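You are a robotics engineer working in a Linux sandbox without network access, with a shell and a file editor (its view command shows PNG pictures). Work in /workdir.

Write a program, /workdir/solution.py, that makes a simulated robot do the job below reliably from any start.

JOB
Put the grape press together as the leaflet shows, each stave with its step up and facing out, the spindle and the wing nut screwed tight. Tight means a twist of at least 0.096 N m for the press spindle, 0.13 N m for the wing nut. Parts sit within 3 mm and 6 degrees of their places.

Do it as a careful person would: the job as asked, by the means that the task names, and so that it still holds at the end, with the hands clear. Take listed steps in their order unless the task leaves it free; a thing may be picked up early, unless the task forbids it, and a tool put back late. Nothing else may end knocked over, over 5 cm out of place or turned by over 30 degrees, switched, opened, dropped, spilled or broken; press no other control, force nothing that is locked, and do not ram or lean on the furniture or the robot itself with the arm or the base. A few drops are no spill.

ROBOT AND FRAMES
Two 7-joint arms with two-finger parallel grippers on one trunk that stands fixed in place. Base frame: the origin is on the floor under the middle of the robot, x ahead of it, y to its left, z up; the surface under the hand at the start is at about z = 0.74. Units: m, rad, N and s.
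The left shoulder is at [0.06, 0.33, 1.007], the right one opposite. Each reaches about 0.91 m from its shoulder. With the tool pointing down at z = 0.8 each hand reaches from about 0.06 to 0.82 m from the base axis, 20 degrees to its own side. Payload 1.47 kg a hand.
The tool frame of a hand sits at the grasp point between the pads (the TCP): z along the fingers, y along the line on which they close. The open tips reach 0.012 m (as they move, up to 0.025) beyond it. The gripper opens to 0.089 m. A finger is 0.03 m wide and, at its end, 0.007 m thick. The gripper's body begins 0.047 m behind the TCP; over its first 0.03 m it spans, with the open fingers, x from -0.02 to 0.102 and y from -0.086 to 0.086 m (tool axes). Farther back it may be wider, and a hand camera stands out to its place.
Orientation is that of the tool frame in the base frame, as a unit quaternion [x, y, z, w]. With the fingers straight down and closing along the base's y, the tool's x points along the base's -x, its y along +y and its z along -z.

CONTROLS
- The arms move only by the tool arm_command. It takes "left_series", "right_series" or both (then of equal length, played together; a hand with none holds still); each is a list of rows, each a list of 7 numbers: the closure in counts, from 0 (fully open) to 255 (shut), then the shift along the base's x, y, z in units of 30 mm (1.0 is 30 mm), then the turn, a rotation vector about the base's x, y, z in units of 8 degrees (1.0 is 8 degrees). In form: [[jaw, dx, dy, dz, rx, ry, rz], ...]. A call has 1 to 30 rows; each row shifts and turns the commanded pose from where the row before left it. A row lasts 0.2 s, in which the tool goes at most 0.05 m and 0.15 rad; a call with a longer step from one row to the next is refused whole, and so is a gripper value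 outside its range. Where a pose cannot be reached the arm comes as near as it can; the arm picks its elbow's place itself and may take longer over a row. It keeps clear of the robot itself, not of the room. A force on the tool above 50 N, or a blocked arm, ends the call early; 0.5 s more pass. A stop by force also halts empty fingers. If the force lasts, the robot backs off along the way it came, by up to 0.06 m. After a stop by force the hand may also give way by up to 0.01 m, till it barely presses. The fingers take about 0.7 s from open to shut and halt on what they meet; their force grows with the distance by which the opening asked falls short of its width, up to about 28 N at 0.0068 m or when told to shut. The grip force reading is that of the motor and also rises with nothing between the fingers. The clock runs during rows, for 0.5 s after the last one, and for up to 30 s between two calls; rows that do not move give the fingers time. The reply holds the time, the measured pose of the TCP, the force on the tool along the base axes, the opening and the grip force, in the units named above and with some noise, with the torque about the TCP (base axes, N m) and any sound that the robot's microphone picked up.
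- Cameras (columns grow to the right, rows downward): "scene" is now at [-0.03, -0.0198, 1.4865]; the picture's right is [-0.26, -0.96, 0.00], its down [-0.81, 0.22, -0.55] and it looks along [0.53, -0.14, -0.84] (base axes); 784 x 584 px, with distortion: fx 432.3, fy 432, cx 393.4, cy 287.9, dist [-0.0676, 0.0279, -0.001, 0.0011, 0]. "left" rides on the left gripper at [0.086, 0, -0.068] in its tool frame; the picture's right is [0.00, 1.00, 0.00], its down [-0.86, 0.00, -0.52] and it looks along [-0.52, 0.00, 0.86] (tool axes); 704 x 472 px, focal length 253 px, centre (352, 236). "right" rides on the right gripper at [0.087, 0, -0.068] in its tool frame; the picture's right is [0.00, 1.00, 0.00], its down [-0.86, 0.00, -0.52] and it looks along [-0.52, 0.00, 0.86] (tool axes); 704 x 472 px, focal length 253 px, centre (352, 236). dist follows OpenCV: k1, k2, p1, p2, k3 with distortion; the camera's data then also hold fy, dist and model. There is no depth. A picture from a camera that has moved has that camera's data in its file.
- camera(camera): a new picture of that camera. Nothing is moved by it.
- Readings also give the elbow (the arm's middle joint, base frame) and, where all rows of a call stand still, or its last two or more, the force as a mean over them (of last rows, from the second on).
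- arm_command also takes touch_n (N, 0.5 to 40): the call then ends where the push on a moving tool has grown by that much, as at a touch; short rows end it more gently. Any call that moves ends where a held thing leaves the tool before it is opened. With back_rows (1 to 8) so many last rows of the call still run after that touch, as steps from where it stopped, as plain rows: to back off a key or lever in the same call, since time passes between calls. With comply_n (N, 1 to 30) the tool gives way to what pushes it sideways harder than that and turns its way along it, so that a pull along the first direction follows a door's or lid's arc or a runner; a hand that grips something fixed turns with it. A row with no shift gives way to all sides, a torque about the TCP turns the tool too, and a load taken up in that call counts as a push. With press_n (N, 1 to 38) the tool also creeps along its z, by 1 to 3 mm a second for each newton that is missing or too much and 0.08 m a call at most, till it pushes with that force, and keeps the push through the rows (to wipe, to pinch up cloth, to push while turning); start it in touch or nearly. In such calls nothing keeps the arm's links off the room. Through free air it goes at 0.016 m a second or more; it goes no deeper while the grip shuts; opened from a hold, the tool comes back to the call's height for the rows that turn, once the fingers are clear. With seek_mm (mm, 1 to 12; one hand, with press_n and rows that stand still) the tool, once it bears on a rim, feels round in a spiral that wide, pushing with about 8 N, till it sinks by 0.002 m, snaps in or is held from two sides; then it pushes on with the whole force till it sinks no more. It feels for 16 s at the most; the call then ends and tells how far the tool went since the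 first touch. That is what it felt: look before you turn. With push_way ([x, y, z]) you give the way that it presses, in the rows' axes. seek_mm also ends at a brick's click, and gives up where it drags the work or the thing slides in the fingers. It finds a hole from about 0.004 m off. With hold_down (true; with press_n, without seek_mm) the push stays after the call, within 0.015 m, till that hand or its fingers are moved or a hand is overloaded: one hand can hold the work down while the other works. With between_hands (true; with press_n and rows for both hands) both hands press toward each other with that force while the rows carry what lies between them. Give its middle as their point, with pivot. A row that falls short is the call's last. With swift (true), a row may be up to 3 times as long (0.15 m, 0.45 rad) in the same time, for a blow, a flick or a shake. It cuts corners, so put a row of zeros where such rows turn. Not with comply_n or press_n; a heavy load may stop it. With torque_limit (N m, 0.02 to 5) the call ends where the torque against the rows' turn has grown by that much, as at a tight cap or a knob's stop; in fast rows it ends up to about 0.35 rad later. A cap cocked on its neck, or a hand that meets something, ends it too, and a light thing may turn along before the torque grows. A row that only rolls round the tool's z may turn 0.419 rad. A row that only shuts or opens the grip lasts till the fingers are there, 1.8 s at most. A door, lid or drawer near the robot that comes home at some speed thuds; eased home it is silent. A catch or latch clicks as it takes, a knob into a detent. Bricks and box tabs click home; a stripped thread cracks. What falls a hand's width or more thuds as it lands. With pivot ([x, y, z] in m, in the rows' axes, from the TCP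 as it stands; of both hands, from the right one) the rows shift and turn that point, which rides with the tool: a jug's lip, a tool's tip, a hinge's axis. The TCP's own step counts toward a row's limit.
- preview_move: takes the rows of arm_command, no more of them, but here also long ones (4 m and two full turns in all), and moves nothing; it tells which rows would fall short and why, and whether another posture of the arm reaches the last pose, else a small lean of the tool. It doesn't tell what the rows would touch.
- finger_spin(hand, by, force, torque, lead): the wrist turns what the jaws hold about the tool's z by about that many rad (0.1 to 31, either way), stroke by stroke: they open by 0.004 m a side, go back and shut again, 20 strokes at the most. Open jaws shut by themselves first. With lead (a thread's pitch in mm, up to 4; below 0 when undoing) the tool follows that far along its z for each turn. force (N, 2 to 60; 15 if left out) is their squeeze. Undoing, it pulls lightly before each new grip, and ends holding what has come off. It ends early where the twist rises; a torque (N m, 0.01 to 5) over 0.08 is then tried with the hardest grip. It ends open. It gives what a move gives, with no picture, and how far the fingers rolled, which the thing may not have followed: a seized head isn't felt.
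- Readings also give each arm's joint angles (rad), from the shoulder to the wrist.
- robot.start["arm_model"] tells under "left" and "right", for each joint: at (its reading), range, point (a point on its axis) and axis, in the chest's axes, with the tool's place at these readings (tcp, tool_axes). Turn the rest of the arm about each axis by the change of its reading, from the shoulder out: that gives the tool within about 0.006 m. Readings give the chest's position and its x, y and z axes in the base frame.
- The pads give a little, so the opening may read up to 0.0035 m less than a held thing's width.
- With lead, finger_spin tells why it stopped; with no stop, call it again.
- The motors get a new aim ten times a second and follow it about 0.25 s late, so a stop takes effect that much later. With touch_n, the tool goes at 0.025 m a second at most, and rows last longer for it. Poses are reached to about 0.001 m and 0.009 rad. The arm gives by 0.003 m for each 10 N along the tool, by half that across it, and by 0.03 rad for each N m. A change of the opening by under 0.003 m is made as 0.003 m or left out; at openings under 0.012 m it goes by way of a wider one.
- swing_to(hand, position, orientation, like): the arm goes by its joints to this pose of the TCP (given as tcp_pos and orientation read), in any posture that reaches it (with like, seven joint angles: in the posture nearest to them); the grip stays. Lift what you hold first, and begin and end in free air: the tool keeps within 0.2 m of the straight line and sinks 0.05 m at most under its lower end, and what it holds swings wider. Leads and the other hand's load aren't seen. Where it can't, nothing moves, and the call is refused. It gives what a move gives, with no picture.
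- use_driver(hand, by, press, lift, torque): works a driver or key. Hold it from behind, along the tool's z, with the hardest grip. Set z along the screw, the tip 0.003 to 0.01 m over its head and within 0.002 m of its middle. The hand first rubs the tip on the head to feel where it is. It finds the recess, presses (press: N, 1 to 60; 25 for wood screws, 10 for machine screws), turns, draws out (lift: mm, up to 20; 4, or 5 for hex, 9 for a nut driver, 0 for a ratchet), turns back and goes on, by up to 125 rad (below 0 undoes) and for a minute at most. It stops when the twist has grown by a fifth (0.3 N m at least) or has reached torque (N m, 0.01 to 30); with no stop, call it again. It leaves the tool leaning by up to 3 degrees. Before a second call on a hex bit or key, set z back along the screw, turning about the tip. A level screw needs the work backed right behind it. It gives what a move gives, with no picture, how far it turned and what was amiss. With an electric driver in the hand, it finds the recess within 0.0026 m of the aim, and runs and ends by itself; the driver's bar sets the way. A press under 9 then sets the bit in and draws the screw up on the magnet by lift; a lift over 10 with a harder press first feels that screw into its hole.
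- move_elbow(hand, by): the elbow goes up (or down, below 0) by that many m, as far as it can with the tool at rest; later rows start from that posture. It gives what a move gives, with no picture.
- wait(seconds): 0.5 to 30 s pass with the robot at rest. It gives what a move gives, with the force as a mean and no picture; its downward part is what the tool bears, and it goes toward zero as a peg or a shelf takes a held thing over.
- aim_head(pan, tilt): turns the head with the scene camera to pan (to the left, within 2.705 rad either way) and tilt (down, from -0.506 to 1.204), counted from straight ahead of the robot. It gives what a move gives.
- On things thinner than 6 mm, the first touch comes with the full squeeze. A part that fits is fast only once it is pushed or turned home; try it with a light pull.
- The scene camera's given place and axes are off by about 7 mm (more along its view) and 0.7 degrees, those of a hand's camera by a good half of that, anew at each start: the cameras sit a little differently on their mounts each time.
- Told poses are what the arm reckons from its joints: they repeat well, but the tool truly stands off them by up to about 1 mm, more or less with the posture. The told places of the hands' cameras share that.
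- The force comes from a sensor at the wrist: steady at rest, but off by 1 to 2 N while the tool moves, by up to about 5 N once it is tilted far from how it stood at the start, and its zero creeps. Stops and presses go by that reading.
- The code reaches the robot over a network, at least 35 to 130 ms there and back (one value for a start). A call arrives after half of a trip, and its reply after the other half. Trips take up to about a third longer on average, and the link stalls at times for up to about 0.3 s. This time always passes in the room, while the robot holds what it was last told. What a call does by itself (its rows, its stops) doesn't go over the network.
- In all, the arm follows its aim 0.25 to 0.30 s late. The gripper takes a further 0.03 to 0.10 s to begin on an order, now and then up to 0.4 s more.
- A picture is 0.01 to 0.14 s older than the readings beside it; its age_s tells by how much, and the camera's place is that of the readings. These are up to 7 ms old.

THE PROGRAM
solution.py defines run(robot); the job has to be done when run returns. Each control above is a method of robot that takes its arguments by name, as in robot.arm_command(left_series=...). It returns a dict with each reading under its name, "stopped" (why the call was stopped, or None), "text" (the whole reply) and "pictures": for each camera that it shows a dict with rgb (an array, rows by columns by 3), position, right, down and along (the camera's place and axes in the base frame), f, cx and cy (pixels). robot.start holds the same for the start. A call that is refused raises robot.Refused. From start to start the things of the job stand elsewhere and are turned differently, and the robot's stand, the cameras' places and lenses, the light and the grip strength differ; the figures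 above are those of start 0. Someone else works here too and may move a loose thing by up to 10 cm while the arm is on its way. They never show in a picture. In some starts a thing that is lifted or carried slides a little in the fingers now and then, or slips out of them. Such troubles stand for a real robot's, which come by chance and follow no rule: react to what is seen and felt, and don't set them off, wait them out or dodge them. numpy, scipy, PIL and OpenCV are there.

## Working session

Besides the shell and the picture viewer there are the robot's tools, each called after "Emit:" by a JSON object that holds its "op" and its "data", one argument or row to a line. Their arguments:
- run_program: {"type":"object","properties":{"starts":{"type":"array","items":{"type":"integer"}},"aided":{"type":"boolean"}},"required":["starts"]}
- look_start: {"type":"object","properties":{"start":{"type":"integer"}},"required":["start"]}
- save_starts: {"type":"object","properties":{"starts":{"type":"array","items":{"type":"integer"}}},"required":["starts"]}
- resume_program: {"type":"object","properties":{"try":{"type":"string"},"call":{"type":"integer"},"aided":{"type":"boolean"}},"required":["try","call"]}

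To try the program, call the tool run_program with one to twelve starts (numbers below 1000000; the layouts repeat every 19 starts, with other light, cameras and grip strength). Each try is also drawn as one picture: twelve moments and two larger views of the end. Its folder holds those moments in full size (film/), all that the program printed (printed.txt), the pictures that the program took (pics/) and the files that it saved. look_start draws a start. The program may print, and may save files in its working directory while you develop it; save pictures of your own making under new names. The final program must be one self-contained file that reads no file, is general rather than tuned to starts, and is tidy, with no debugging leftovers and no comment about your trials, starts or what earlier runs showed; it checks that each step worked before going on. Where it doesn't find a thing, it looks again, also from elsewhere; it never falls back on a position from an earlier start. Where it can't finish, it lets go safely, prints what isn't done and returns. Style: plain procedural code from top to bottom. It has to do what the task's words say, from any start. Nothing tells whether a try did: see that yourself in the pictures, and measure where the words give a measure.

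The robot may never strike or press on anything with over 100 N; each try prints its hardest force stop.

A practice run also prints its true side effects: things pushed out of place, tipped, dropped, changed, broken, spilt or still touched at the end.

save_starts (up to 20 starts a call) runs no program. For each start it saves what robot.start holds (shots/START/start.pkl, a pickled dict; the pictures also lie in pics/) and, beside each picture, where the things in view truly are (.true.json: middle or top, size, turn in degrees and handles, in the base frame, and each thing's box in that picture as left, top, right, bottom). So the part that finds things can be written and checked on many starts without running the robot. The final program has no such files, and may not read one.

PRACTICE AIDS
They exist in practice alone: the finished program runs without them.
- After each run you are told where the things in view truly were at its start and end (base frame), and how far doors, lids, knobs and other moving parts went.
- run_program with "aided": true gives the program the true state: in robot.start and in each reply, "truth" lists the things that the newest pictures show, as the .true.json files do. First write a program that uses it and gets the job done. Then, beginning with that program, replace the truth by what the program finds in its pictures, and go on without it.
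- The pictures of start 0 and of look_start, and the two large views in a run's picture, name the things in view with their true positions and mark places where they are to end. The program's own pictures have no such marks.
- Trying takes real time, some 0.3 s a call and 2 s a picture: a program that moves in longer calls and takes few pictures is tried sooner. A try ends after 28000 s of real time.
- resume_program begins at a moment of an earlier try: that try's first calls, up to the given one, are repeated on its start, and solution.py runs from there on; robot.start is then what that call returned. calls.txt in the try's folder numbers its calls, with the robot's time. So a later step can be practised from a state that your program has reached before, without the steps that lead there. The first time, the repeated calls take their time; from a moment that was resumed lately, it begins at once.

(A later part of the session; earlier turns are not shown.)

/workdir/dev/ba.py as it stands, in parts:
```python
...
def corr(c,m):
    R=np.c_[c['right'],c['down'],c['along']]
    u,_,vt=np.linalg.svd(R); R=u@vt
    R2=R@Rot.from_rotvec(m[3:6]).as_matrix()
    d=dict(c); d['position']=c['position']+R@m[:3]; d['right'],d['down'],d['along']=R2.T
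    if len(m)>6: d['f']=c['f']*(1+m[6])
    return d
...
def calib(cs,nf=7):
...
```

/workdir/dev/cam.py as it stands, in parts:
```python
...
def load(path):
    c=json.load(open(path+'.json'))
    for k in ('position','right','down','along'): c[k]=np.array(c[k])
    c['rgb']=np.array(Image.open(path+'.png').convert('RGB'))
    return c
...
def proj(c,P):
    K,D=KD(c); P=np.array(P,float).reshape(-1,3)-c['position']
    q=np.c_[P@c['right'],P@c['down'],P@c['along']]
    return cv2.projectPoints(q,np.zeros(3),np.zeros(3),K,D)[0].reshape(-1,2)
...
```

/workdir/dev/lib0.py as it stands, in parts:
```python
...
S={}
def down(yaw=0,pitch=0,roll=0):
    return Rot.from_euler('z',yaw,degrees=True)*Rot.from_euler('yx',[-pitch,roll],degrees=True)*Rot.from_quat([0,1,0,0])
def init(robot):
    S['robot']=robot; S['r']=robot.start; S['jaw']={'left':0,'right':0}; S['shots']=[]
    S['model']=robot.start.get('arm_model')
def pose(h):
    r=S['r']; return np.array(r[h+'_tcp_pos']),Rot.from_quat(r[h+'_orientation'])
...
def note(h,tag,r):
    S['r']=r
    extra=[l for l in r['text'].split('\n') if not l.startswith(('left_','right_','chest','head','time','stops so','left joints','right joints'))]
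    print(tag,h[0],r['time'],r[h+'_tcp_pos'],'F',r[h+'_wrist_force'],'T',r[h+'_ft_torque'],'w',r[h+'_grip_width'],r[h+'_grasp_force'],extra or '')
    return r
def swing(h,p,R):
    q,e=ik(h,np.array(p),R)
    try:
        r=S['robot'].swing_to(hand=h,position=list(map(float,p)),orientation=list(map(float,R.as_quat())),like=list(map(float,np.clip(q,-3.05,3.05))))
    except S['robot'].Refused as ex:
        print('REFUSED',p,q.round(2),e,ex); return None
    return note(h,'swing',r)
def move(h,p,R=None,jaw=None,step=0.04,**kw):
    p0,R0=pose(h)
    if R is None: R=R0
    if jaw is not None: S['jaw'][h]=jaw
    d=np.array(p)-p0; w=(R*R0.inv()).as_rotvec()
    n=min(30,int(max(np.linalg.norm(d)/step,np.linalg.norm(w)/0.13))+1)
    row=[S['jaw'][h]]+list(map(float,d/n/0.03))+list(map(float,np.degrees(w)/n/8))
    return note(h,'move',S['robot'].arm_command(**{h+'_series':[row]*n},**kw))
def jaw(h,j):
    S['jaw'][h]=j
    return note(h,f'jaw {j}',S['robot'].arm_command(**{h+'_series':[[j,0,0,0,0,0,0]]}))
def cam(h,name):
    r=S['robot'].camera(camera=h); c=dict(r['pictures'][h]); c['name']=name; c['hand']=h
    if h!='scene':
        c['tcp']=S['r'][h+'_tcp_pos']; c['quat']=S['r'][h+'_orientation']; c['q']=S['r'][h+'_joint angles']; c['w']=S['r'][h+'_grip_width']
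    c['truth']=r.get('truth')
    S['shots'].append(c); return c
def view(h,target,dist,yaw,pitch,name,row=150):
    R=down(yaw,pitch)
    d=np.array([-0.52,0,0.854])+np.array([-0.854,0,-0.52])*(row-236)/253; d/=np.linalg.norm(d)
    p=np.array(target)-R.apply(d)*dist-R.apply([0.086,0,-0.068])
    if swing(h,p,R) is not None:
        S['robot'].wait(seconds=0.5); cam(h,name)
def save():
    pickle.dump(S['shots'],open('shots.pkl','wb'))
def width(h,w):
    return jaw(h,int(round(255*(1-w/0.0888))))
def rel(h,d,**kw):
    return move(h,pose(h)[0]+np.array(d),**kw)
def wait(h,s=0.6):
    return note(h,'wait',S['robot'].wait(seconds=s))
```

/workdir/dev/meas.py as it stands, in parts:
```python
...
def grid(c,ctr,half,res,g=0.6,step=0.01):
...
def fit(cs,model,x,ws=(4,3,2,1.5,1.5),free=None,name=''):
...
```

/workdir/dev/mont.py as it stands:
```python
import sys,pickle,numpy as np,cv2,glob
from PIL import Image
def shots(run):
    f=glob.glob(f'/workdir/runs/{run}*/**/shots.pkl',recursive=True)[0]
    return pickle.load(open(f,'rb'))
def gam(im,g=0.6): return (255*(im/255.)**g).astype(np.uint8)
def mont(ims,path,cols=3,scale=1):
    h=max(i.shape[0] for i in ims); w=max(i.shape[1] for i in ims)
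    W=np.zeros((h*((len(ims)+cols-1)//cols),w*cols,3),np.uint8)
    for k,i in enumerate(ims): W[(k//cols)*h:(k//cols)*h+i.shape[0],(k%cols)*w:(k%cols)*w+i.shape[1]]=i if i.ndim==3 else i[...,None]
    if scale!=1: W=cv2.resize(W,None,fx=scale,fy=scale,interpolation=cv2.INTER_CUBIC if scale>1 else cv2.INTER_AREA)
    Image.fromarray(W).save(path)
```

Emit:
{"op": "run_program", "data": {
  "starts": [0]
}}

```text
start 0: the program ran to its end; ended at 104 s after 77 calls; force stops 0; side effects: none; picture: runs/004_start0/film.png
truly, at the start (base frame, m): press base middle [0.499, -0.19, 0.774], turned -90.0 degrees; drain disc middle [0.357, -0.57, 0.748], turned 14.0 degrees; pocket hoop middle [0.545, -0.44, 0.751], turned -90.0 degrees; oak stave middle [0.539, 0.227, 0.798], turned -92.0 degrees; oak stave middle [0.538, 0.177, 0.798], turned -92.0 degrees; oak stave middle [0.536, 0.127, 0.798], turned -92.0 degrees; oak stave middle [0.534, 0.077, 0.798], turned -92.0 degrees; oak stave middle [0.532, 0.027, 0.798], turned -92.0 degrees; oak stave middle [0.53, -0.023, 0.798], turned -92.0 degrees; oak stave middle [0.599, 0.225, 0.798], turned -92.0 degrees; oak stave middle [0.598, 0.175, 0.798], turned -92.0 degrees; oak stave middle [0.596, 0.125, 0.798], turned -92.0 degrees; oak stave middle [0.594, 0.075, 0.798], turned -92.0 degrees; oak stave middle [0.592, 0.025, 0.798], turned -92.0 degrees; oak stave middle [0.59, -0.025, 0.798], turned -92.0 degrees; top hoop middle [0.373, 0.066, 0.75], turned -82.0 degrees
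truly, at the end (base frame, m): press base middle [0.499, -0.19, 0.774], turned -90.0 degrees; drain disc middle [0.512, -0.19, 0.788], turned 17.0 degrees; pocket hoop middle [0.512, -0.19, 0.791], turned -90.0 degrees; oak stave middle [0.539, 0.227, 0.798], turned -92.0 degrees; oak stave middle [0.538, 0.177, 0.798], turned -92.0 degrees; oak stave middle [0.536, 0.127, 0.798], turned -92.0 degrees; oak stave middle [0.534, 0.077, 0.798], turned -92.0 degrees; oak stave middle [0.532, 0.027, 0.798], turned -92.0 degrees; oak stave middle [0.53, -0.023, 0.798], turned -92.0 degrees; oak stave middle [0.599, 0.225, 0.798], turned -92.0 degrees; oak stave middle [0.598, 0.175, 0.798], turned -92.0 degrees; oak stave middle [0.596, 0.125, 0.798], turned -92.0 degrees; oak stave middle [0.594, 0.075, 0.798], turned -92.0 degrees; oak stave middle [0.592, 0.025, 0.798], turned -92.0 degrees; oak stave middle [0.59, -0.025, 0.798], turned -92.0 degrees; top hoop middle [0.373, 0.066, 0.75], turned -82.0 degrees
] w 0.0399 0.0 
move r 48.6 [0.4711, -0.4396, 0.769] F [0.4, 0.0, 0.1] T [0.0, 0.05, 0.01] w 0.0399 0.1 
wait r 49.7 [0.471, -0.4396, 0.7688] F [-0.1, 0.0, -0.1] T [-0.01, -0.02, 0.01] w 0.0399 0.1 
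jaw 255 r 50.9 [0.4707, -0.4396, 0.7688] F [-1.1, 0.0, 0.5] T [0.08, -0.01, 0.02] w 0.0199 27.7 
wait r 52.1 [0.4709, -0.4396, 0.7688] F [-0.8, -0.4, 0.1] T [-0.11, 0.02, -0.06] w 0.0199 28.0 
move r 53.5 [0.4707, -0.4394, 0.8683] F [-0.4, 0.1, -3.0] T [-0.01, 0.18, 0.0] w 0.0199 27.8 
wait r 54.7 [0.4709, -0.4396, 0.8688] F [-0.3, 0.1, -3.2] T [-0.02, 0.18, 0.0] w 0.0199 28.0 
move r 56.8 [0.439, -0.1898, 0.8701] F [0.2, -0.2, -3.1] T [0.02, 0.25, 0.01] w 0.0199 28.0 
move r 57.5 [0.4389, -0.1911, 0.8454] F [0.3, 0.0, -2.8] T [0.0, 0.27, 0.01] w 0.0199 27.4 
move r 59.7 [0.4381, -0.1906, 0.8338] F [-0.4, 1.1, -3.1] T [0.03, 0.27, 0.03] w 0.0199 27.9 ["stopped in row 8 (right hand): the force on the tool changed by as much as was asked; the commanded pose now lies on the row's line, as far along as the tool got"]
wait r 60.9 [0.4382, -0.1905, 0.834] F [-1.0, 0.9, -3.4] T [0.09, 0.3, -0.01] w 0.0199 28.0 
jaw 163 r 61.9 [0.4388, -0.1915, 0.8344] F [-0.1, 0.0, 0.2] T [-0.01, -0.01, 0.01] w 0.0315 0.2 
move r 63.1 [0.4376, -0.1916, 0.9339] F [-0.4, 0.1, -0.4] T [-0.01, -0.05, 0.0] w 0.0315 0.1 
jaw 2 r 64.7 [0.4388, -0.1909, 0.9339] F [0.0, -0.2, -0.1] T [0.03, -0.01, 0.0] w 0.0884 0.0 
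swing r 67.3 [0.3501, -0.5001, 1.0997] F [-0.1, -0.2, -0.1] T [0.04, -0.02, 0.01] w 0.0884 0.1 
REFUSED [ 0.55529661 -0.1907      0.92721131] [ 0.81  1.05  0.    0.56  0.    1.53 -2.33] 0.019438245227085666 it found no way there; nothing moved
swing l 72.0 [0.5341, -0.1542, 0.9267] F [-0.3, -0.2, -0.1] T [0.02, -0.05, 0.01] w 0.0888 0.1 
swing l 75.1 [0.4922, -0.1539, 0.9269] F [0.1, 0.3, -0.2] T [-0.04, 0.0, 0.01] w 0.0888 0.0 
swing l 78.3 [0.4709, -0.1906, 0.9276] F [-0.3, -0.4, -0.4] T [0.05, -0.06, 0.0] w 0.0888 0.1 
swing l 81.4 [0.4907, -0.2266, 0.9265] F [-0.5, -0.4, -0.3] T [0.06, -0.07, 0.01] w 0.0888 0.0 
swing l 86.7 [0.513, -0.1186, 0.8716] F [-0.4, 0.0, -0.4] T [-0.02, -0.06, 0.02] w 0.0888 0.0 
move l 89.3 [0.513, -0.118, 0.9721] F [-0.2, 0.0, -0.3] T [-0.01, -0.04, 0.01] w 0.0888 0.1 
swing l 91.1 [0.5295, 0.0137, 0.8934] F [-0.1, -0.1, -0.4] T [0.02, -0.03, 0.01] w 0.0888 0.1 
swing l 95.6 [0.5686, -0.0233, 0.8922] F [-0.1, -0.1, -0.3] T [0.01, -0.02, 0.01] w 0.0888 0.1 
swing l 102.9 [0.53, -0.0615, 0.8925] F [-0.2, 0.1, -0.6] T [-0.02, -0.04, 0.01] w 0.0888 0.1
```

```bash
cd /workdir; head -28 runs/004_start0/printed.txt | cut -c1-130; python3 - <<'E'
import sys; sys.path.insert(0,'dev')
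from mont import *
s=shots('004')
print([(i,c['name']) for i,c in enumerate(s)])
mont([gam(s[i]['rgb'],0.6) for i in (1,4,5,6,12,13)],'pics/a.png',3,0.95)
E
```

```text
swing l 6.0 [0.3501, 0.2004, 1.0796] F [-0.1, 0.0, 0.2] T [0.0, -0.03, 0.0] w 0.0888 0.0 
swing r 11.2 [0.2998, -0.3298, 0.8504] F [0.0, 0.1, -0.1] T [-0.02, 0.01, 0.01] w 0.0888 0.1 
jaw 40 r 12.2 [0.2999, -0.3296, 0.8505] F [0.1, 0.1, -0.1] T [-0.01, 0.01, 0.0] w 0.0748 0.2 
jaw 80 r 13.1 [0.2999, -0.3296, 0.8505] F [0.1, 0.1, -0.1] T [-0.02, 0.02, 0.01] w 0.0609 0.0 
jaw 120 r 14.1 [0.2999, -0.3296, 0.8504] F [0.1, 0.1, -0.1] T [-0.02, 0.02, 0.01] w 0.0468 0.0 
jaw 160 r 15.1 [0.2999, -0.3296, 0.8505] F [0.1, 0.0, 0.0] T [0.0, 0.02, 0.01] w 0.0328 0.1 
jaw 200 r 16.1 [0.2999, -0.3296, 0.8505] F [0.0, 0.2, 0.0] T [-0.04, 0.0, 0.01] w 0.0189 0.1 
jaw 230 r 17.1 [0.2999, -0.3296, 0.8505] F [0.1, 0.2, -0.1] T [-0.02, 0.01, 0.0] w 0.008 0.1 
jaw 255 r 18.0 [0.2999, -0.3296, 0.8505] F [0.1, 0.1, -0.1] T [-0.01, 0.02, 0.0] w 0.0 22.2 
move r 19.0 [0.2849, -0.3007, 0.7793] F [0.2, -0.1, 0.6] T [0.04, 0.02, 0.01] w 0.0 22.1 
move r 21.6 [0.2847, -0.2995, 0.7645] F [-0.5, 0.1, 1.0] T [0.01, 0.01, 0.01] w 0.0 22.4 ["stopped in row 10 (right hand): the for
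wait r 22.7 [0.2848, -0.2995, 0.7646] F [-0.1, 0.0, 0.0] T [-0.01, -0.02, 0.0] w 0.0 22.5 
move r 23.7 [0.2846, -0.2996, 0.8139] F [0.2, 0.3, -0.2] T [-0.05, 0.02, 0.0] w 0.0 22.6 
jaw 83 r 24.9 [0.2849, -0.2996, 0.814] F [0.2, -0.1, 0.0] T [0.01, 0.03, 0.0] w 0.0601 0.1 
move r 26.1 [0.3002, -0.35, 0.8804] F [-0.2, 0.4, -0.1] T [-0.07, -0.03, 0.0] w 0.0601 0.0 
swing r 27.7 [0.3568, -0.5707, 0.8507] F [0.1, 0.2, 0.2] T [-0.03, 0.02, 0.0] w 0.0601 0.2 
move r 28.9 [0.3577, -0.5705, 0.7685] F [0.2, 0.1, 0.4] T [-0.01, 0.02, 0.0] w 0.0601 0.1 
wait r 30.1 [0.3572, -0.5702, 0.7685] F [-0.1, 0.0, 0.1] T [-0.01, -0.02, 0.0] w 0.0601 0.1 
jaw 255 r 31.7 [0.3572, -0.5702, 0.7684] F [-0.1, 0.3, 0.2] T [-0.01, -0.09, 0.01] w 0.0407 27.9 
wait r 32.9 [0.3572, -0.5702, 0.7684] F [-0.2, 0.3, 0.3] T [0.0, -0.09, 0.01] w 0.0407 27.7 
move r 34.1 [0.3566, -0.5694, 0.868] F [0.1, 0.1, -1.3] T [-0.01, 0.01, 0.0] w 0.0407 27.7 
wait r 35.2 [0.3569, -0.5696, 0.8681] F [0.0, 0.2, -1.1] T [-0.03, 0.0, 0.0] w 0.0407 27.9 
swing r 38.0 [0.5127, -0.1913, 0.8705] F [0.0, 0.0, -1.0] T [0.0, 0.0, 0.0] w 0.0407 27.9 
move r 39.5 [0.5133, -0.19, 0.8311] F [-0.4, 0.2, -1.3] T [-0.03, -0.06, 0.0] w 0.0407 27.4 
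move r 41.5 [0.5131, -0.1898, 0.8243] F [-0.2, -0.3, -0.1] T [0.04, 0.02, 0.01] w 0.0403 27.5 ["stopped in row 7 (right hand): the
wait r 42.6 [0.5132, -0.1898, 0.8243] F [0.1, -0.2, -0.2] T [0.03, 0.03, 0.0] w 0.0403 26.9 
jaw 97 r 43.6 [0.513, -0.1899, 0.8242] F [-0.2, 0.0, 0.0] T [0.0, -0.03, 0.0] w 0.0548 0.1 
move r 44.8 [0.5125, -0.1899, 0.9239] F [0.2, 0.3, -0.6] T [-0.04, 0.02, 0.0] w 0.0548 0.1 
[(0, 'disc held'), (1, 'disc over'), (2, 'disc placed'), (3, 'hoop gripped'), (4, 'hoop held'), (5, 'hoop over'), (6, 'hoop placed'), (7, 'base'), (8, 'base'), (9, 'base'), (10, 'base'), (11, 'base'), (12, 'stave'), (13, 'stave'), (14, 'stave')]
```

View /workdir/pics/a.png

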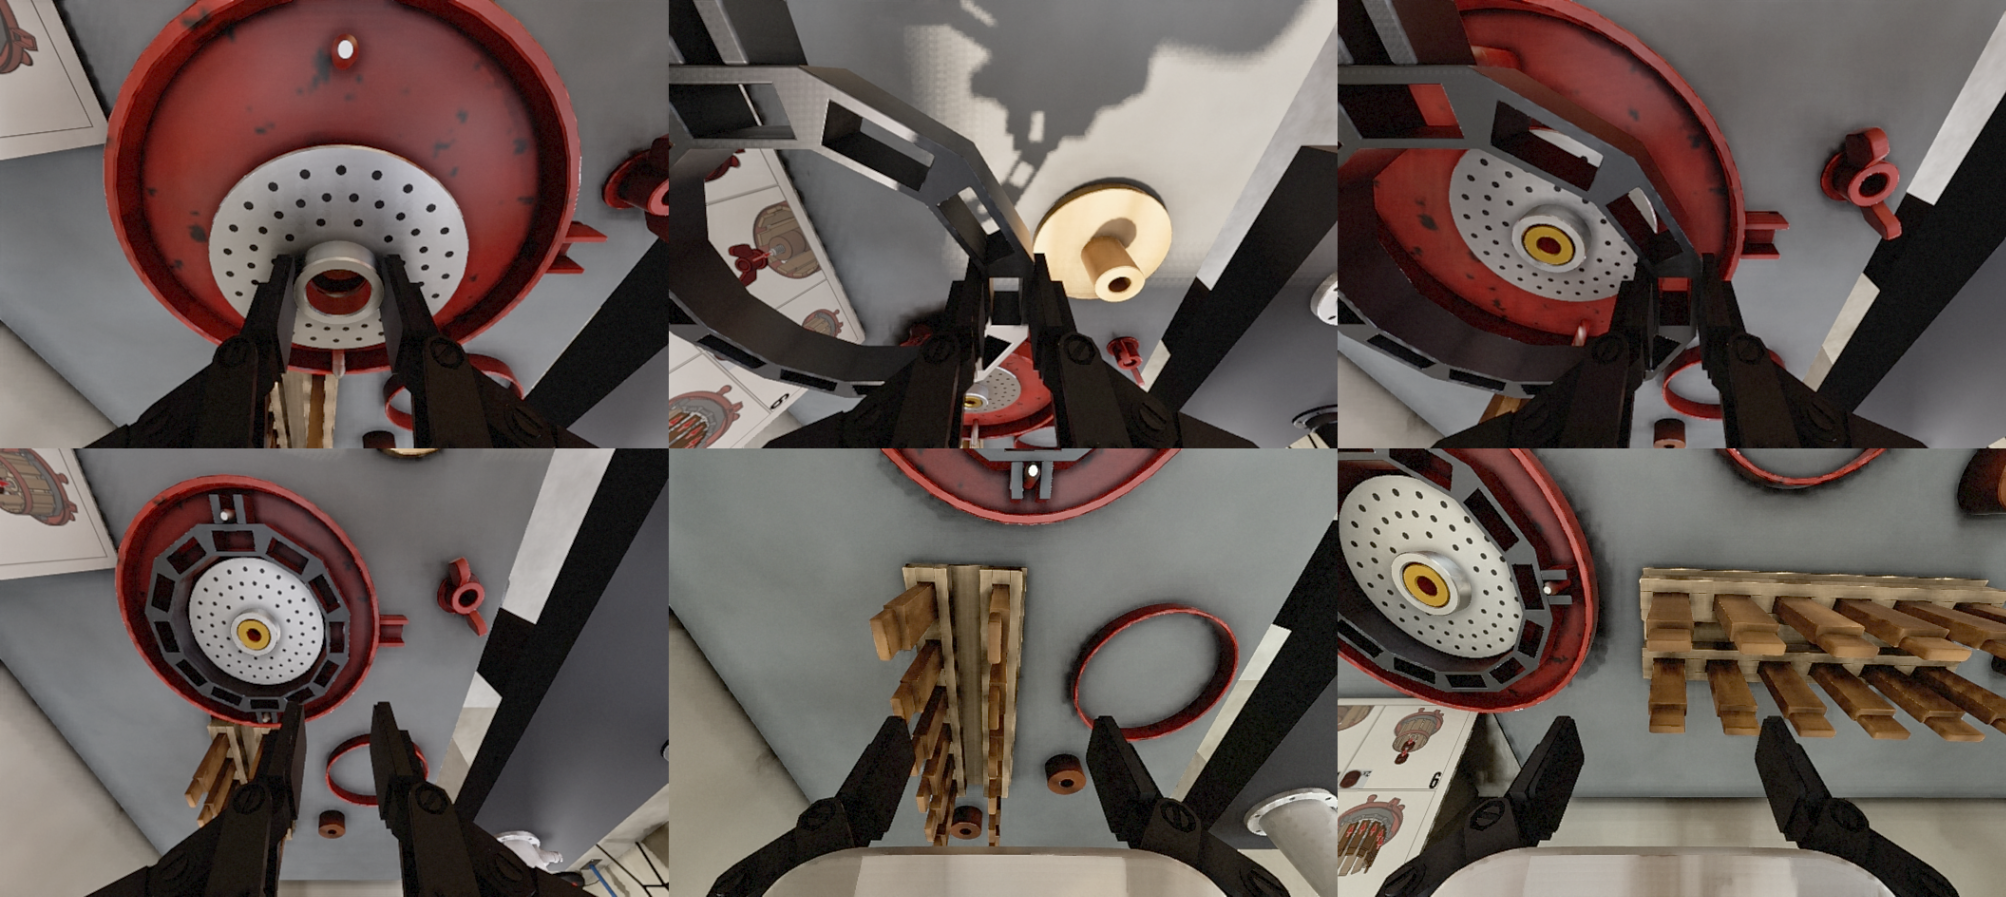

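```bash
cd /workdir; cat > dev/e3.py <<'E'
def run(robot):
    init(robot); h='left'
    swing('right',[0.35,-0.5,1.1],down(90))
    rng=np.random.default_rng(0)
    c=np.array([0.5,-0.1,0.93]); Rc=down(120)
    swing(h,c,Rc)
    def rep(tag):
        p,R=pose(h); print('##',tag,S['r']['time'],((p-c)*1000).round(1),((R*Rc.inv()).as_rotvec()*1000).round(0),S['r'][h+'_wrist_force'])
    def step(d,n=1,z=0,w=(0,0,0),**kw):
        nonlocal c,Rc
        d=np.array(d)/1000; c=c+d; Rc=Rot.from_rotvec(np.radians(w))*Rc
        S['r']=robot.arm_command(left_series=[[0,*map(float,d/n/0.03),*map(float,np.array(w)/n/8)]]*n+[[0]*7]*z,**kw); rep(f'{d*1000} {w} n{n} z{z}')
    rep('swing')
    for i in range(2): S['r']=robot.wait(seconds=0.5); rep('wait')
    step([0,0,0])
    for d in ([30,0,0],[-30,0,0],[0,30,0],[0,-30,0],[0,0,30],[0,0,-30]):
        step(d); step([0,0,0]);
    for d in [[0.3,0,0]]*4+[[-0.3,0,0]]*4+[[0,0.3,0]]*4+[[0,-0.3,0]]*4: step(d)
    for i in range(5): step([0,0,-4],n=2)
    for i in range(3): step([0,0,0],w=(0.2,0,0))
    for i in range(3): step([0,0,0],w=(0,0,0.2))
    step([0,0,0],w=(0,0,30),n=4); step([0,0,0])
    step([0,0,0],w=(0,0,-30),n=4); step([0,0,0])
    print(S['r']['text'])
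    B=[0.5128,-0.1907,0.80]
    for yaw in (60,120,180,-120):
        view('left',B,0.2,yaw,0,'base')
    view('left',B,0.16,90,-15,'base')
    view('left',B,0.3,180,0,'base')
    save()
E
cat dev/lib0.py dev/e3.py > solution.py
```

```text
(no output)
```

Emit:
{"op": "run_program", "data": {
  "starts": [0],
  "aided": true
}}

```text
start 0: the program ran to its end; ended at 66 s after 64 calls; force stops 0; side effects: none; picture: runs/005_start0/film.png
truly, at the start (base frame, m): press base middle [0.499, -0.19, 0.774], turned -90.0 degrees; drain disc middle [0.357, -0.57, 0.748], turned 14.0 degrees; pocket hoop middle [0.545, -0.44, 0.751], turned -90.0 degrees; oak stave middle [0.539, 0.227, 0.798], turned -92.0 degrees; oak stave middle [0.538, 0.177, 0.798], turned -92.0 degrees; oak stave middle [0.536, 0.127, 0.798], turned -92.0 degrees; oak stave middle [0.534, 0.077, 0.798], turned -92.0 degrees; oak stave middle [0.532, 0.027, 0.798], turned -92.0 degrees; oak stave middle [0.53, -0.023, 0.798], turned -92.0 degrees; oak stave middle [0.599, 0.225, 0.798], turned -92.0 degrees; oak stave middle [0.598, 0.175, 0.798], turned -92.0 degrees; oak stave middle [0.596, 0.125, 0.798], turned -92.0 degrees; oak stave middle [0.594, 0.075, 0.798], turned -92.0 degrees; oak stave middle [0.592, 0.025, 0.798], turned -92.0 degrees; oak stave middle [0.59, -0.025, 0.798], turned -92.0 degrees; top hoop middle [0.373, 0.066, 0.75], turned -82.0 degrees
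truly, at the end (base frame, m): press base middle [0.499, -0.19, 0.774], turned -90.0 degrees; drain disc middle [0.357, -0.57, 0.748], turned 14.0 degrees; pocket hoop middle [0.545, -0.44, 0.751], turned -90.0 degrees; oak stave middle [0.539, 0.227, 0.798], turned -92.0 degrees; oak stave middle [0.538, 0.177, 0.798], turned -92.0 degrees; oak stave middle [0.536, 0.127, 0.798], turned -92.0 degrees; oak stave middle [0.534, 0.077, 0.798], turned -92.0 degrees; oak stave middle [0.532, 0.027, 0.798], turned -92.0 degrees; oak stave middle [0.53, -0.023, 0.798], turned -92.0 degrees; oak stave middle [0.599, 0.225, 0.798], turned -92.0 degrees; oak stave middle [0.598, 0.175, 0.798], turned -92.0 degrees; oak stave middle [0.596, 0.125, 0.798], turned -92.0 degrees; oak stave middle [0.594, 0.075, 0.798], turned -92.0 degrees; oak stave middle [0.592, 0.025, 0.798], turned -92.0 degrees; oak stave middle [0.59, -0.025, 0.798], turned -92.0 degrees; top hoop middle [0.373, 0.066, 0.75], turned -82.0 degrees
 -0.1] [ 2. -1. -0.] [-0.3, -0.1, 0.0]
## [ 0.  0. -4.] (0, 0, 0) n2 z0 39.6 [ 0.  -0.1  0.3] [ 2. -1. -0.] [-0.1, 0.2, 0.2]
## [0. 0. 0.] (0.2, 0, 0) n1 z0 40.3 [ 0.  -0.1  0.4] [-2. -1. -0.] [-0.1, 0.1, 0.2]
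## [0. 0. 0.] (0.2, 0, 0) n1 z0 41.1 [ 0.  -0.1  0.4] [-5. -1. -0.] [-0.1, 0.2, 0.2]
## [0. 0. 0.] (0.2, 0, 0) n1 z0 41.9 [ 0.  -0.2  0.5] [-1. -3. -0.] [-0.2, 0.2, -0.1]
## [0. 0. 0.] (0, 0, 0.2) n1 z0 42.7 [ 0.  -0.2  0.3] [-1. -3. -4.] [0.1, 0.3, 0.0]
## [0. 0. 0.] (0, 0, 0.2) n1 z0 43.4 [ 0.  -0.2  0.4] [-1. -3.  5.] [-0.2, 0.2, 0.0]
## [0. 0. 0.] (0, 0, 0.2) n1 z0 44.2 [ 0.  -0.2  0.4] [-1. -3. -2.] [-0.2, 0.3, -0.3]
## [0. 0. 0.] (0, 0, 30) n4 z0 45.6 [-0.1  0.6  0.3] [-0. -3.  1.] [-0.1, 0.2, 0.1]
## [0. 0. 0.] (0, 0, 0) n1 z0 46.4 [-0.4  0.4  0.4] [ 0. -2. -3.] [-0.1, 0.2, 0.0]
## [0. 0. 0.] (0, 0, -30) n4 z0 47.7 [-0.3  0.3 -0.2] [ 1. -4. -3.] [-0.1, 0.1, -0.3]
## [0. 0. 0.] (0, 0, 0) n1 z0 48.5 [-0.3  0.4  0. ] [ 1. -4. -2.] [-0.2, -0.1, -0.3]
time: 48.5
left_tcp_pos: [0.4997, -0.0996, 0.91]
left_orientation: [0.868, -0.496, -0.001, -0.006]
left_wrist_force: [-0.2, -0.1, -0.3]
left_mean force: [-0.2, -0.04, -0.18]
left_ft_torque: [0.01, -0.04, 0.01]
left_grip_width: 0.0888
left_grasp_force: 0.1
left_joint angles: [0.761, 0.545, 0.023, 1.459, -0.024, 1.143, -0.25]
left_elbow: [0.2023, 0.1942, 1.231]
right_tcp_pos: [0.3502, -0.5001, 1.0999]
right_orientation: [0.708, -0.707, 0.002, 0.001]
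right_wrist_force: [0.1, 0.1, -0.2]
right_mean force: [0.0, 0.15, -0.14]
right_ft_torque: [-0.01, 0.01, 0.0]
right_grip_width: 0.0888
right_grasp_force: 0.1
right_joint angles: [-0.517, -0.475, -0.009, 2.112, -0.007, 1.503, 1.045]
right_elbow: [-0.016, -0.2869, 1.292]
left joints allow a turn about the tool's z of: [2.967, -3.665]
chest position: [0.0001, -0.0, 1.007]
chest axes: [[1.0, 0.0, 0.0], [0.0, 1.0, 0.0], [0.0, 0.0, 1.0]]
head pan, tilt: [-0.267, 0.991]
swing l 50.5 [0.534, -0.1538, 0.9272] F [-0.3, 0.1, -0.1] T [-0.02, -0.05, 0.0] w 0.0888 0.0 
swing l 53.6 [0.4913, -0.1539, 0.9267] F [0.1, -0.2, -0.1] T [0.05, 0.0, 0.01] w 0.0888 0.1 
swing l 56.8 [0.4698, -0.1911, 0.9271] F [-0.1, 0.1, -0.1] T [0.0, -0.02, 0.0] w 0.0888 0.2 
swing l 59.9 [0.4912, -0.2262, 0.9262] F [0.2, 0.1, -0.3] T [0.0, 0.0, 0.0] w 0.0888 0.0 
swing l 65.2 [0.5127, -0.1186, 0.8717] F [-0.2, 0.1, -0.2] T [-0.02, -0.05, 0.02] w 0.0888 0.0 
REFUSED [ 0.49205508 -0.1907      1.02481696] [0.88 0.85 0.   0.64 0.   1.65 0.88] 0.007780117116288689 it found no way there; nothing moved
```

```bash
cd /workdir; grep '##' runs/005_start0/printed.txt | cut -c3-130 | tr -s ' ' | head -36
```

```text
 swing 7.9 [-0.2 0. 0. ] [ 2. -1. 2.] [-0.1, -0.2, 0.1]
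 wait 9.0 [0.1 0. 0.2] [ 2. -1. -0.] [-0.1, 0.0, 0.2]
 wait 10.0 [0.1 0. 0.2] [ 2. -1. -0.] [0.1, 0.0, 0.0]
 [0. 0. 0.] (0, 0, 0) n1 z0 10.8 [0.1 0. 0.2] [ 2. -1. -0.] [-0.1, -0.1, 0.2]
 [30. 0. 0.] (0, 0, 0) n1 z0 11.7 [-0.3 0.9 0. ] [ 2. -1. -0.] [0.1, -0.1, -0.1]
 [0. 0. 0.] (0, 0, 0) n1 z0 12.5 [-0.3 0. 0. ] [ 2. -1. -0.] [-0.2, -0.1, 0.0]
 [-30. 0. 0.] (0, 0, 0) n1 z0 13.4 [-0.4 -0.3 0.2] [ 2. -1. -0.] [-0.1, -0.2, 0.1]
 [0. 0. 0.] (0, 0, 0) n1 z0 14.2 [ 0. 0. -0.1] [ 2. -1. -0.] [-0.1, -0.1, 0.2]
 [ 0. 30. 0.] (0, 0, 0) n1 z0 15.2 [0.1 0.2 0.4] [ 2. -1. -0.] [0.0, -0.1, 0.1]
 [0. 0. 0.] (0, 0, 0) n1 z0 15.9 [ 0. -0.3 0.2] [ 2. -1. -0.] [0.1, -0.3, -0.3]
 [ 0. -30. 0.] (0, 0, 0) n1 z0 16.8 [-0.3 -0.1 0. ] [ 3. 1. -0.] [0.0, 0.0, 0.1]
 [0. 0. 0.] (0, 0, 0) n1 z0 17.6 [-0.1 -0.1 0.2] [ 2. -1. -0.] [0.1, 0.0, 0.1]
 [ 0. 0. 30.] (0, 0, 0) n1 z0 19.1 [-0.2 0. -1. ] [ 2. -1. -0.] [-0.1, -0.2, -0.1]
 [0. 0. 0.] (0, 0, 0) n1 z0 20.7 [-0.3 0.2 0.1] [ 2. -1. -0.] [-0.2, -0.3, 0.1]
 [ 0. 0. -30.] (0, 0, 0) n1 z0 21.5 [ 0.7 -0.7 1.7] [-1. -2. -0.] [-0.2, -0.3, 0.6]
 [0. 0. 0.] (0, 0, 0) n1 z0 22.2 [-0.1 0. 0.3] [ 2. -1. -0.] [-0.2, -0.1, 0.1]
 [0.3 0. 0. ] (0, 0, 0) n1 z0 23.0 [-0.4 0. 0.2] [ 2. -1. -0.] [-0.2, -0.1, 0.2]
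 [0.3 0. 0. ] (0, 0, 0) n1 z0 23.8 [ 0.4 -0.3 0.2] [ 2. -1. -0.] [0.0, -0.1, -0.1]
 [0.3 0. 0. ] (0, 0, 0) n1 z0 24.6 [ 0. -0.3 0.2] [ 2. -1. -0.] [0.0, 0.0, 0.1]
 [0.3 0. 0. ] (0, 0, 0) n1 z0 25.3 [-0.3 -0.3 0.2] [ 2. -1. -0.] [0.0, 0.0, 0.0]
 [-0.3 0. 0. ] (0, 0, 0) n1 z0 26.1 [ 0. -0.3 0.2] [ 2. -1. -0.] [-0.2, 0.1, 0.0]
 [-0.3 0. 0. ] (0, 0, 0) n1 z0 26.9 [ 0.3 -0.3 0.2] [ 2. -1. -0.] [-0.1, 0.1, 0.0]
 [-0.3 0. 0. ] (0, 0, 0) n1 z0 27.7 [ 0.6 -0.3 0.2] [ 2. -1. -0.] [-0.1, 0.1, -0.1]
 [-0.3 0. 0. ] (0, 0, 0) n1 z0 28.5 [-0.5 -0.1 0.1] [ 2. -1. -0.] [-0.1, 0.2, -0.1]
 [0. 0.3 0. ] (0, 0, 0) n1 z0 29.2 [-0.4 -0.5 0. ] [ 2. -1. -0.] [-0.1, 0.1, -0.1]
 [0. 0.3 0. ] (0, 0, 0) n1 z0 30.0 [-0.4 -0.8 0. ] [ 2. -1. -0.] [-0.1, 0.1, -0.2]
 [0. 0.3 0. ] (0, 0, 0) n1 z0 30.8 [0.1 0.3 0.1] [ 2. -1. -0.] [-0.2, 0.1, -0.2]
 [0. 0.3 0. ] (0, 0, 0) n1 z0 31.6 [ 0.1 -0.1 0.2] [ 2. -1. -0.] [-0.3, 0.0, -0.3]
 [ 0. -0.3 0. ] (0, 0, 0) n1 z0 32.4 [0.1 0.2 0.1] [ 2. -1. -0.] [-0.3, -0.1, -0.2]
 [ 0. -0.3 0. ] (0, 0, 0) n1 z0 33.1 [0.1 0.5 0.1] [ 2. -1. -0.] [-0.3, -0.1, -0.3]
 [ 0. -0.3 0. ] (0, 0, 0) n1 z0 33.9 [-0.2 -0.3 0.2] [ 2. -1. -0.] [-0.3, 0.2, -0.2]
 [ 0. -0.3 0. ] (0, 0, 0) n1 z0 34.7 [-0.2 0.1 0.1] [ 2. -1. -0.] [-0.3, 0.1, -0.1]
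 [ 0. 0. -4.] (0, 0, 0) n2 z0 35.7 [-0.4 0. -0.6] [ 2. -1. -0.] [-0.1, -0.1, 0.1]
 [ 0. 0. -4.] (0, 0, 0) n2 z0 36.6 [ 0.1 -0.1 0.2] [ 2. -1. -0.] [-0.2, 0.1, 0.0]
 [ 0. 0. -4.] (0, 0, 0) n2 z0 37.6 [ 0. -0.2 0.1] [ 2. -1. -0.] [-0.4, 0.1, 0.1]
 [ 0. 0. -4.] (0, 0, 0) n2 z0 38.6 [ 0.1 -0.2 -0.1] [ 2. -1. -0.] [-0.3, -0.1, 0.0]
```

```bash
cd /workdir
python3 - <<'E'
import sys; sys.path.insert(0,'/workdir/dev')
from meas import *
s3=shots('003'); s4=shots('004'); s5=shots('005'); m=pickle.load(open('dev/m0.pkl','rb'))
calib([c for c in s4 if c['hand']=='left'],6)
m['left']=calib(s5,6); pickle.dump(m,open('dev/m0.pkl','wb'))
s5=[corr(c,m['left']) for c in s5]; s4=[corr(c,m[c['hand']]) for c in s4]; s3=[corr(c,m[c['hand']]) for c in s3[:-1]]
b1=fit(s5,circ,[0.512,-0.19,0.796,0.0135],name='boss out')
k1=fit(s3[29:32],circ,[0.445,0.218,0.766,0.025],name='block')
h2=fit(s3[26:29],circ,[0.373,0.066,0.76,0.0775],ws=(2,1.5,1.5),name='top hoop in')
print('disc in hand',s4[1]['tcp'])
d=fit([s4[1]],circ,[0.513,-0.19,0.8056,0.0616],free=[0,1,2],name='disc in hand')
d=fit([s4[1]],circ,[0.513,-0.19,0.8186,0.0152],free=[0,1,2],name='disc in hand')
def vert(c,o,u,half,res,g=0.6):
    a=np.arange(-half[0],half[0],res); z=np.arange(half[1],-half[1],-res); Z,A=np.meshgrid(z,a,indexing='ij')
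    P=np.array(o)+A.reshape(-1,1)*np.array(u)+Z.reshape(-1,1)*np.array([0,0,1.])
    uv=proj(c,P).astype(np.float32).reshape(*Z.shape,2)
    im=gam(cv2.remap(c['rgb'],uv[...,0],uv[...,1],cv2.INTER_CUBIC),g).copy()
    for k in np.arange(-0.1,0.1,0.005):
        for l in np.arange(-0.1,0.1,0.005):
            cv2.circle(im,(int((half[0]+k)/res),int((half[1]+l)/res)),1 if abs(k)+abs(l)>1e-4 else 3,(0,255,0),-1)
    return im
u=[np.sin(np.radians(2.1)),np.cos(np.radians(2.1)),0]
mont([vert(s4[13],[0.586,-0.025,0.80,],u,(0.025,0.06),0.00014),vert(s4[13],[0.524,-0.023,0.80,],u,(0.025,0.06),0.00014),np.vstack([grid(s4[12],[0.53,-0.023,0.851],0.025,0.00012,step=0.005),grid(s4[13],[0.53,-0.023,0.851],0.025,0.00012,step=0.005)]),np.vstack([grid(s4[14],[0.53,-0.023,0.851],0.025,0.00012,step=0.005),grid(s4[13],[0.53,-0.023,0.831],0.025,0.00012,step=0.005)])],'pics/a.png',4)
E
```

```text
383 med 0.8679285067994152 m [ 1.6  -0.09 -7.08 -0.36 -2.45  0.01] sd [0.13 0.36 0.88 0.85 0.67 0.96]
549 med 0.25424776508511415 m [  3.49   0.52  -5.9    3.11 -14.52  13.51] sd [0.2  0.22 0.57 1.   2.09 3.51]
boss out [ 512.27 -189.16  796.25   13.36] n 300 med 0.15
block [445.29 217.77 768.78  24.96] n 180 med 0.17
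top hoop in [373.44  66.69 759.73  77.48] n 180 med 0.24
disc in hand [0.5133, -0.19, 0.8311]
disc in hand [ 514.11 -189.41  806.12   61.6 ] n 50 med 0.19
disc in hand [ 514.02 -186.97  815.84   15.2 ] n 60 med 0.16
```

View /workdir/pics/a.png

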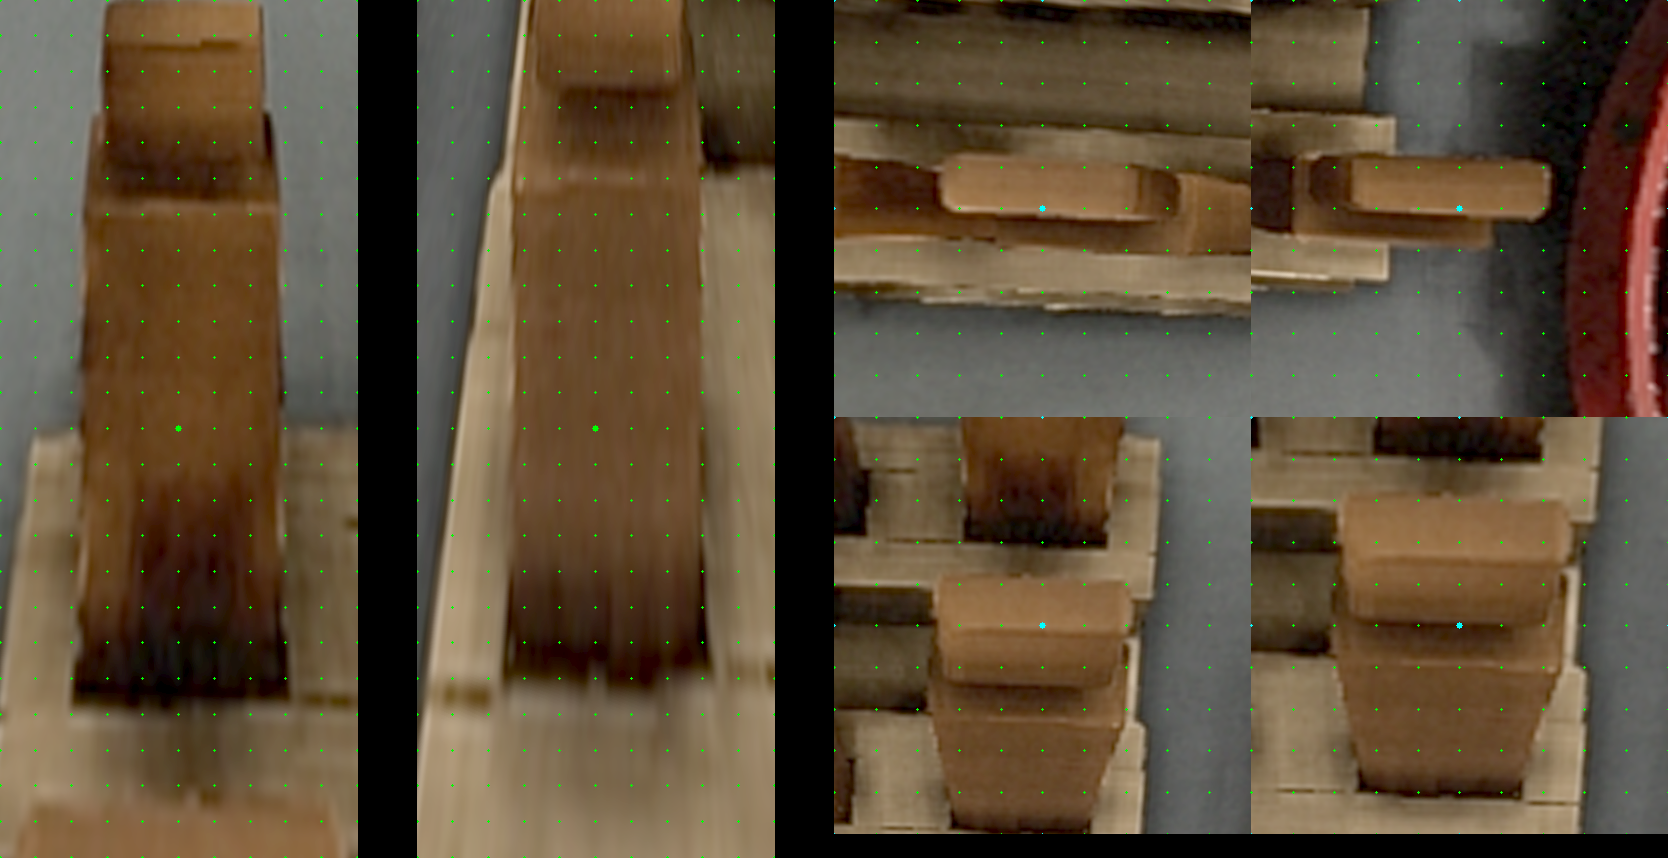

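```bash
cd /workdir; grep -n "67.3" runs/004_start0/calls.txt; python3 - <<'E'
import re
s=open('/workdir/dev/lib0.py').read()
s=s.replace("S['model']=robot.start.get('arm_model')","S['model']=robot.start.get('arm_model') or MODEL; S['cmd']={h:pose(h) for h in ('left','right')}")
s=s.replace("    return note(h,'swing',r)","    S['cmd'][h]=(np.array(p,float),R)\n    return note(h,'swing',r)")
s=s.replace("    p0,R0=pose(h)\n    if R is None","    p0,R0=S['cmd'][h]\n    if R is None")
s=s.replace("    return note(h,'move',S['robot'].arm_command(**{h+'_series':[row]*n},**kw))","    r=note(h,'move',S['robot'].arm_command(**{h+'_series':[row]*n+[[row[0]]+[0]*6]*min(30-n,2)},**kw))\n    S['cmd'][h]=(pose(h)[0],R) if r['stopped'] else (np.array(p,float),R)\n    return r")
s=s.replace("move(h,pose(h)[0]+np.array(d),**kw)","move(h,S['cmd'][h][0]+np.array(d),**kw)")
s+='''
def press(h,n=3,**kw):
    r=note(h,f'press {kw}',S['robot'].arm_command(**{h+'_series':[[S['jaw'][h]]+[0]*6]*n},**kw)); S['cmd'][h]=(pose(h)[0],S['cmd'][h][1]); return r
'''
s=s.replace("extra or '')","[e.replace('; the commanded pose now lies on the row\\'s line, as far along as the tool got','').replace('the force on the tool changed by as much as was asked','TOUCH') for e in extra if 'mean force' not in e] or '')")
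import pickle
s=s.replace("S={}","S={}\nMODEL="+repr(pickle.load(open('/workdir/shots/0/start.pkl','rb'))['arm_model']))
open('/workdir/dev/lib0.py','w').write(s)
E
cat > dev/e4.py <<'E'
def run(robot):
    init(robot); h='left'
    width(h,0.03)
    C=np.array([0.5122,-0.1892,0])
    swing(h,[0.5334,-0.0228,0.92],down(-92))
    move(h,[0.5334,-0.0228,0.860]); jaw(h,255); cam(h,'gripped'); rel(h,[0,0,0.06]); cam(h,'held')
    phi=120; u=np.array([np.cos(np.radians(phi)),np.sin(np.radians(phi)),0]); t=np.array([-u[1],u[0],0])
    P=C+u*(0.074-0.0025)
    R=down(phi+90)
    swing(h,P+[0,0,0.93],R)
    move(h,P+[0,0,0.921]); cam(h,'over')
    for du,dt in [(0,0),(0.6,0),(1.2,0),(-0.6,0),(-1.2,0),(0,0.6),(0,1.2),(0,-0.6),(0,-1.2)]:
        Q=P+(u*du+t*dt)/1000
        move(h,Q+[0,0,0.921]); r=move(h,Q+[0,0,0.909],touch_n=3,step=0.002)
        print('##',du,dt,r['stopped'] is None,((pose(h)[0]-P)@np.c_[u,t]*1000).round(1),pose(h)[0][2])
    for du,dt in [(1.5,0),(-1.5,1.5),(0,-2.5)]:
        Q=P+(u*du+t*dt)/1000
        move(h,[*pose(h)[0][:2],0.922]);move(h,Q+[0,0,0.921]); r=move(h,Q+[0,0,0.909],touch_n=3,step=0.002)
        r=press(h,press_n=8,seek_mm=4)
        print('## seek',du,dt,((pose(h)[0]-P)@np.c_[u,t]*1000).round(1),pose(h)[0][2],r[h+'_orientation']); wait(h)
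    cam(h,'in')
    width(h,0.02); rel(h,[0,0,0.04]); cam(h,'after')
    save()
E
cat dev/lib0.py dev/e4.py > solution.py
```

```text
51:51 67.3 s swing_to
```

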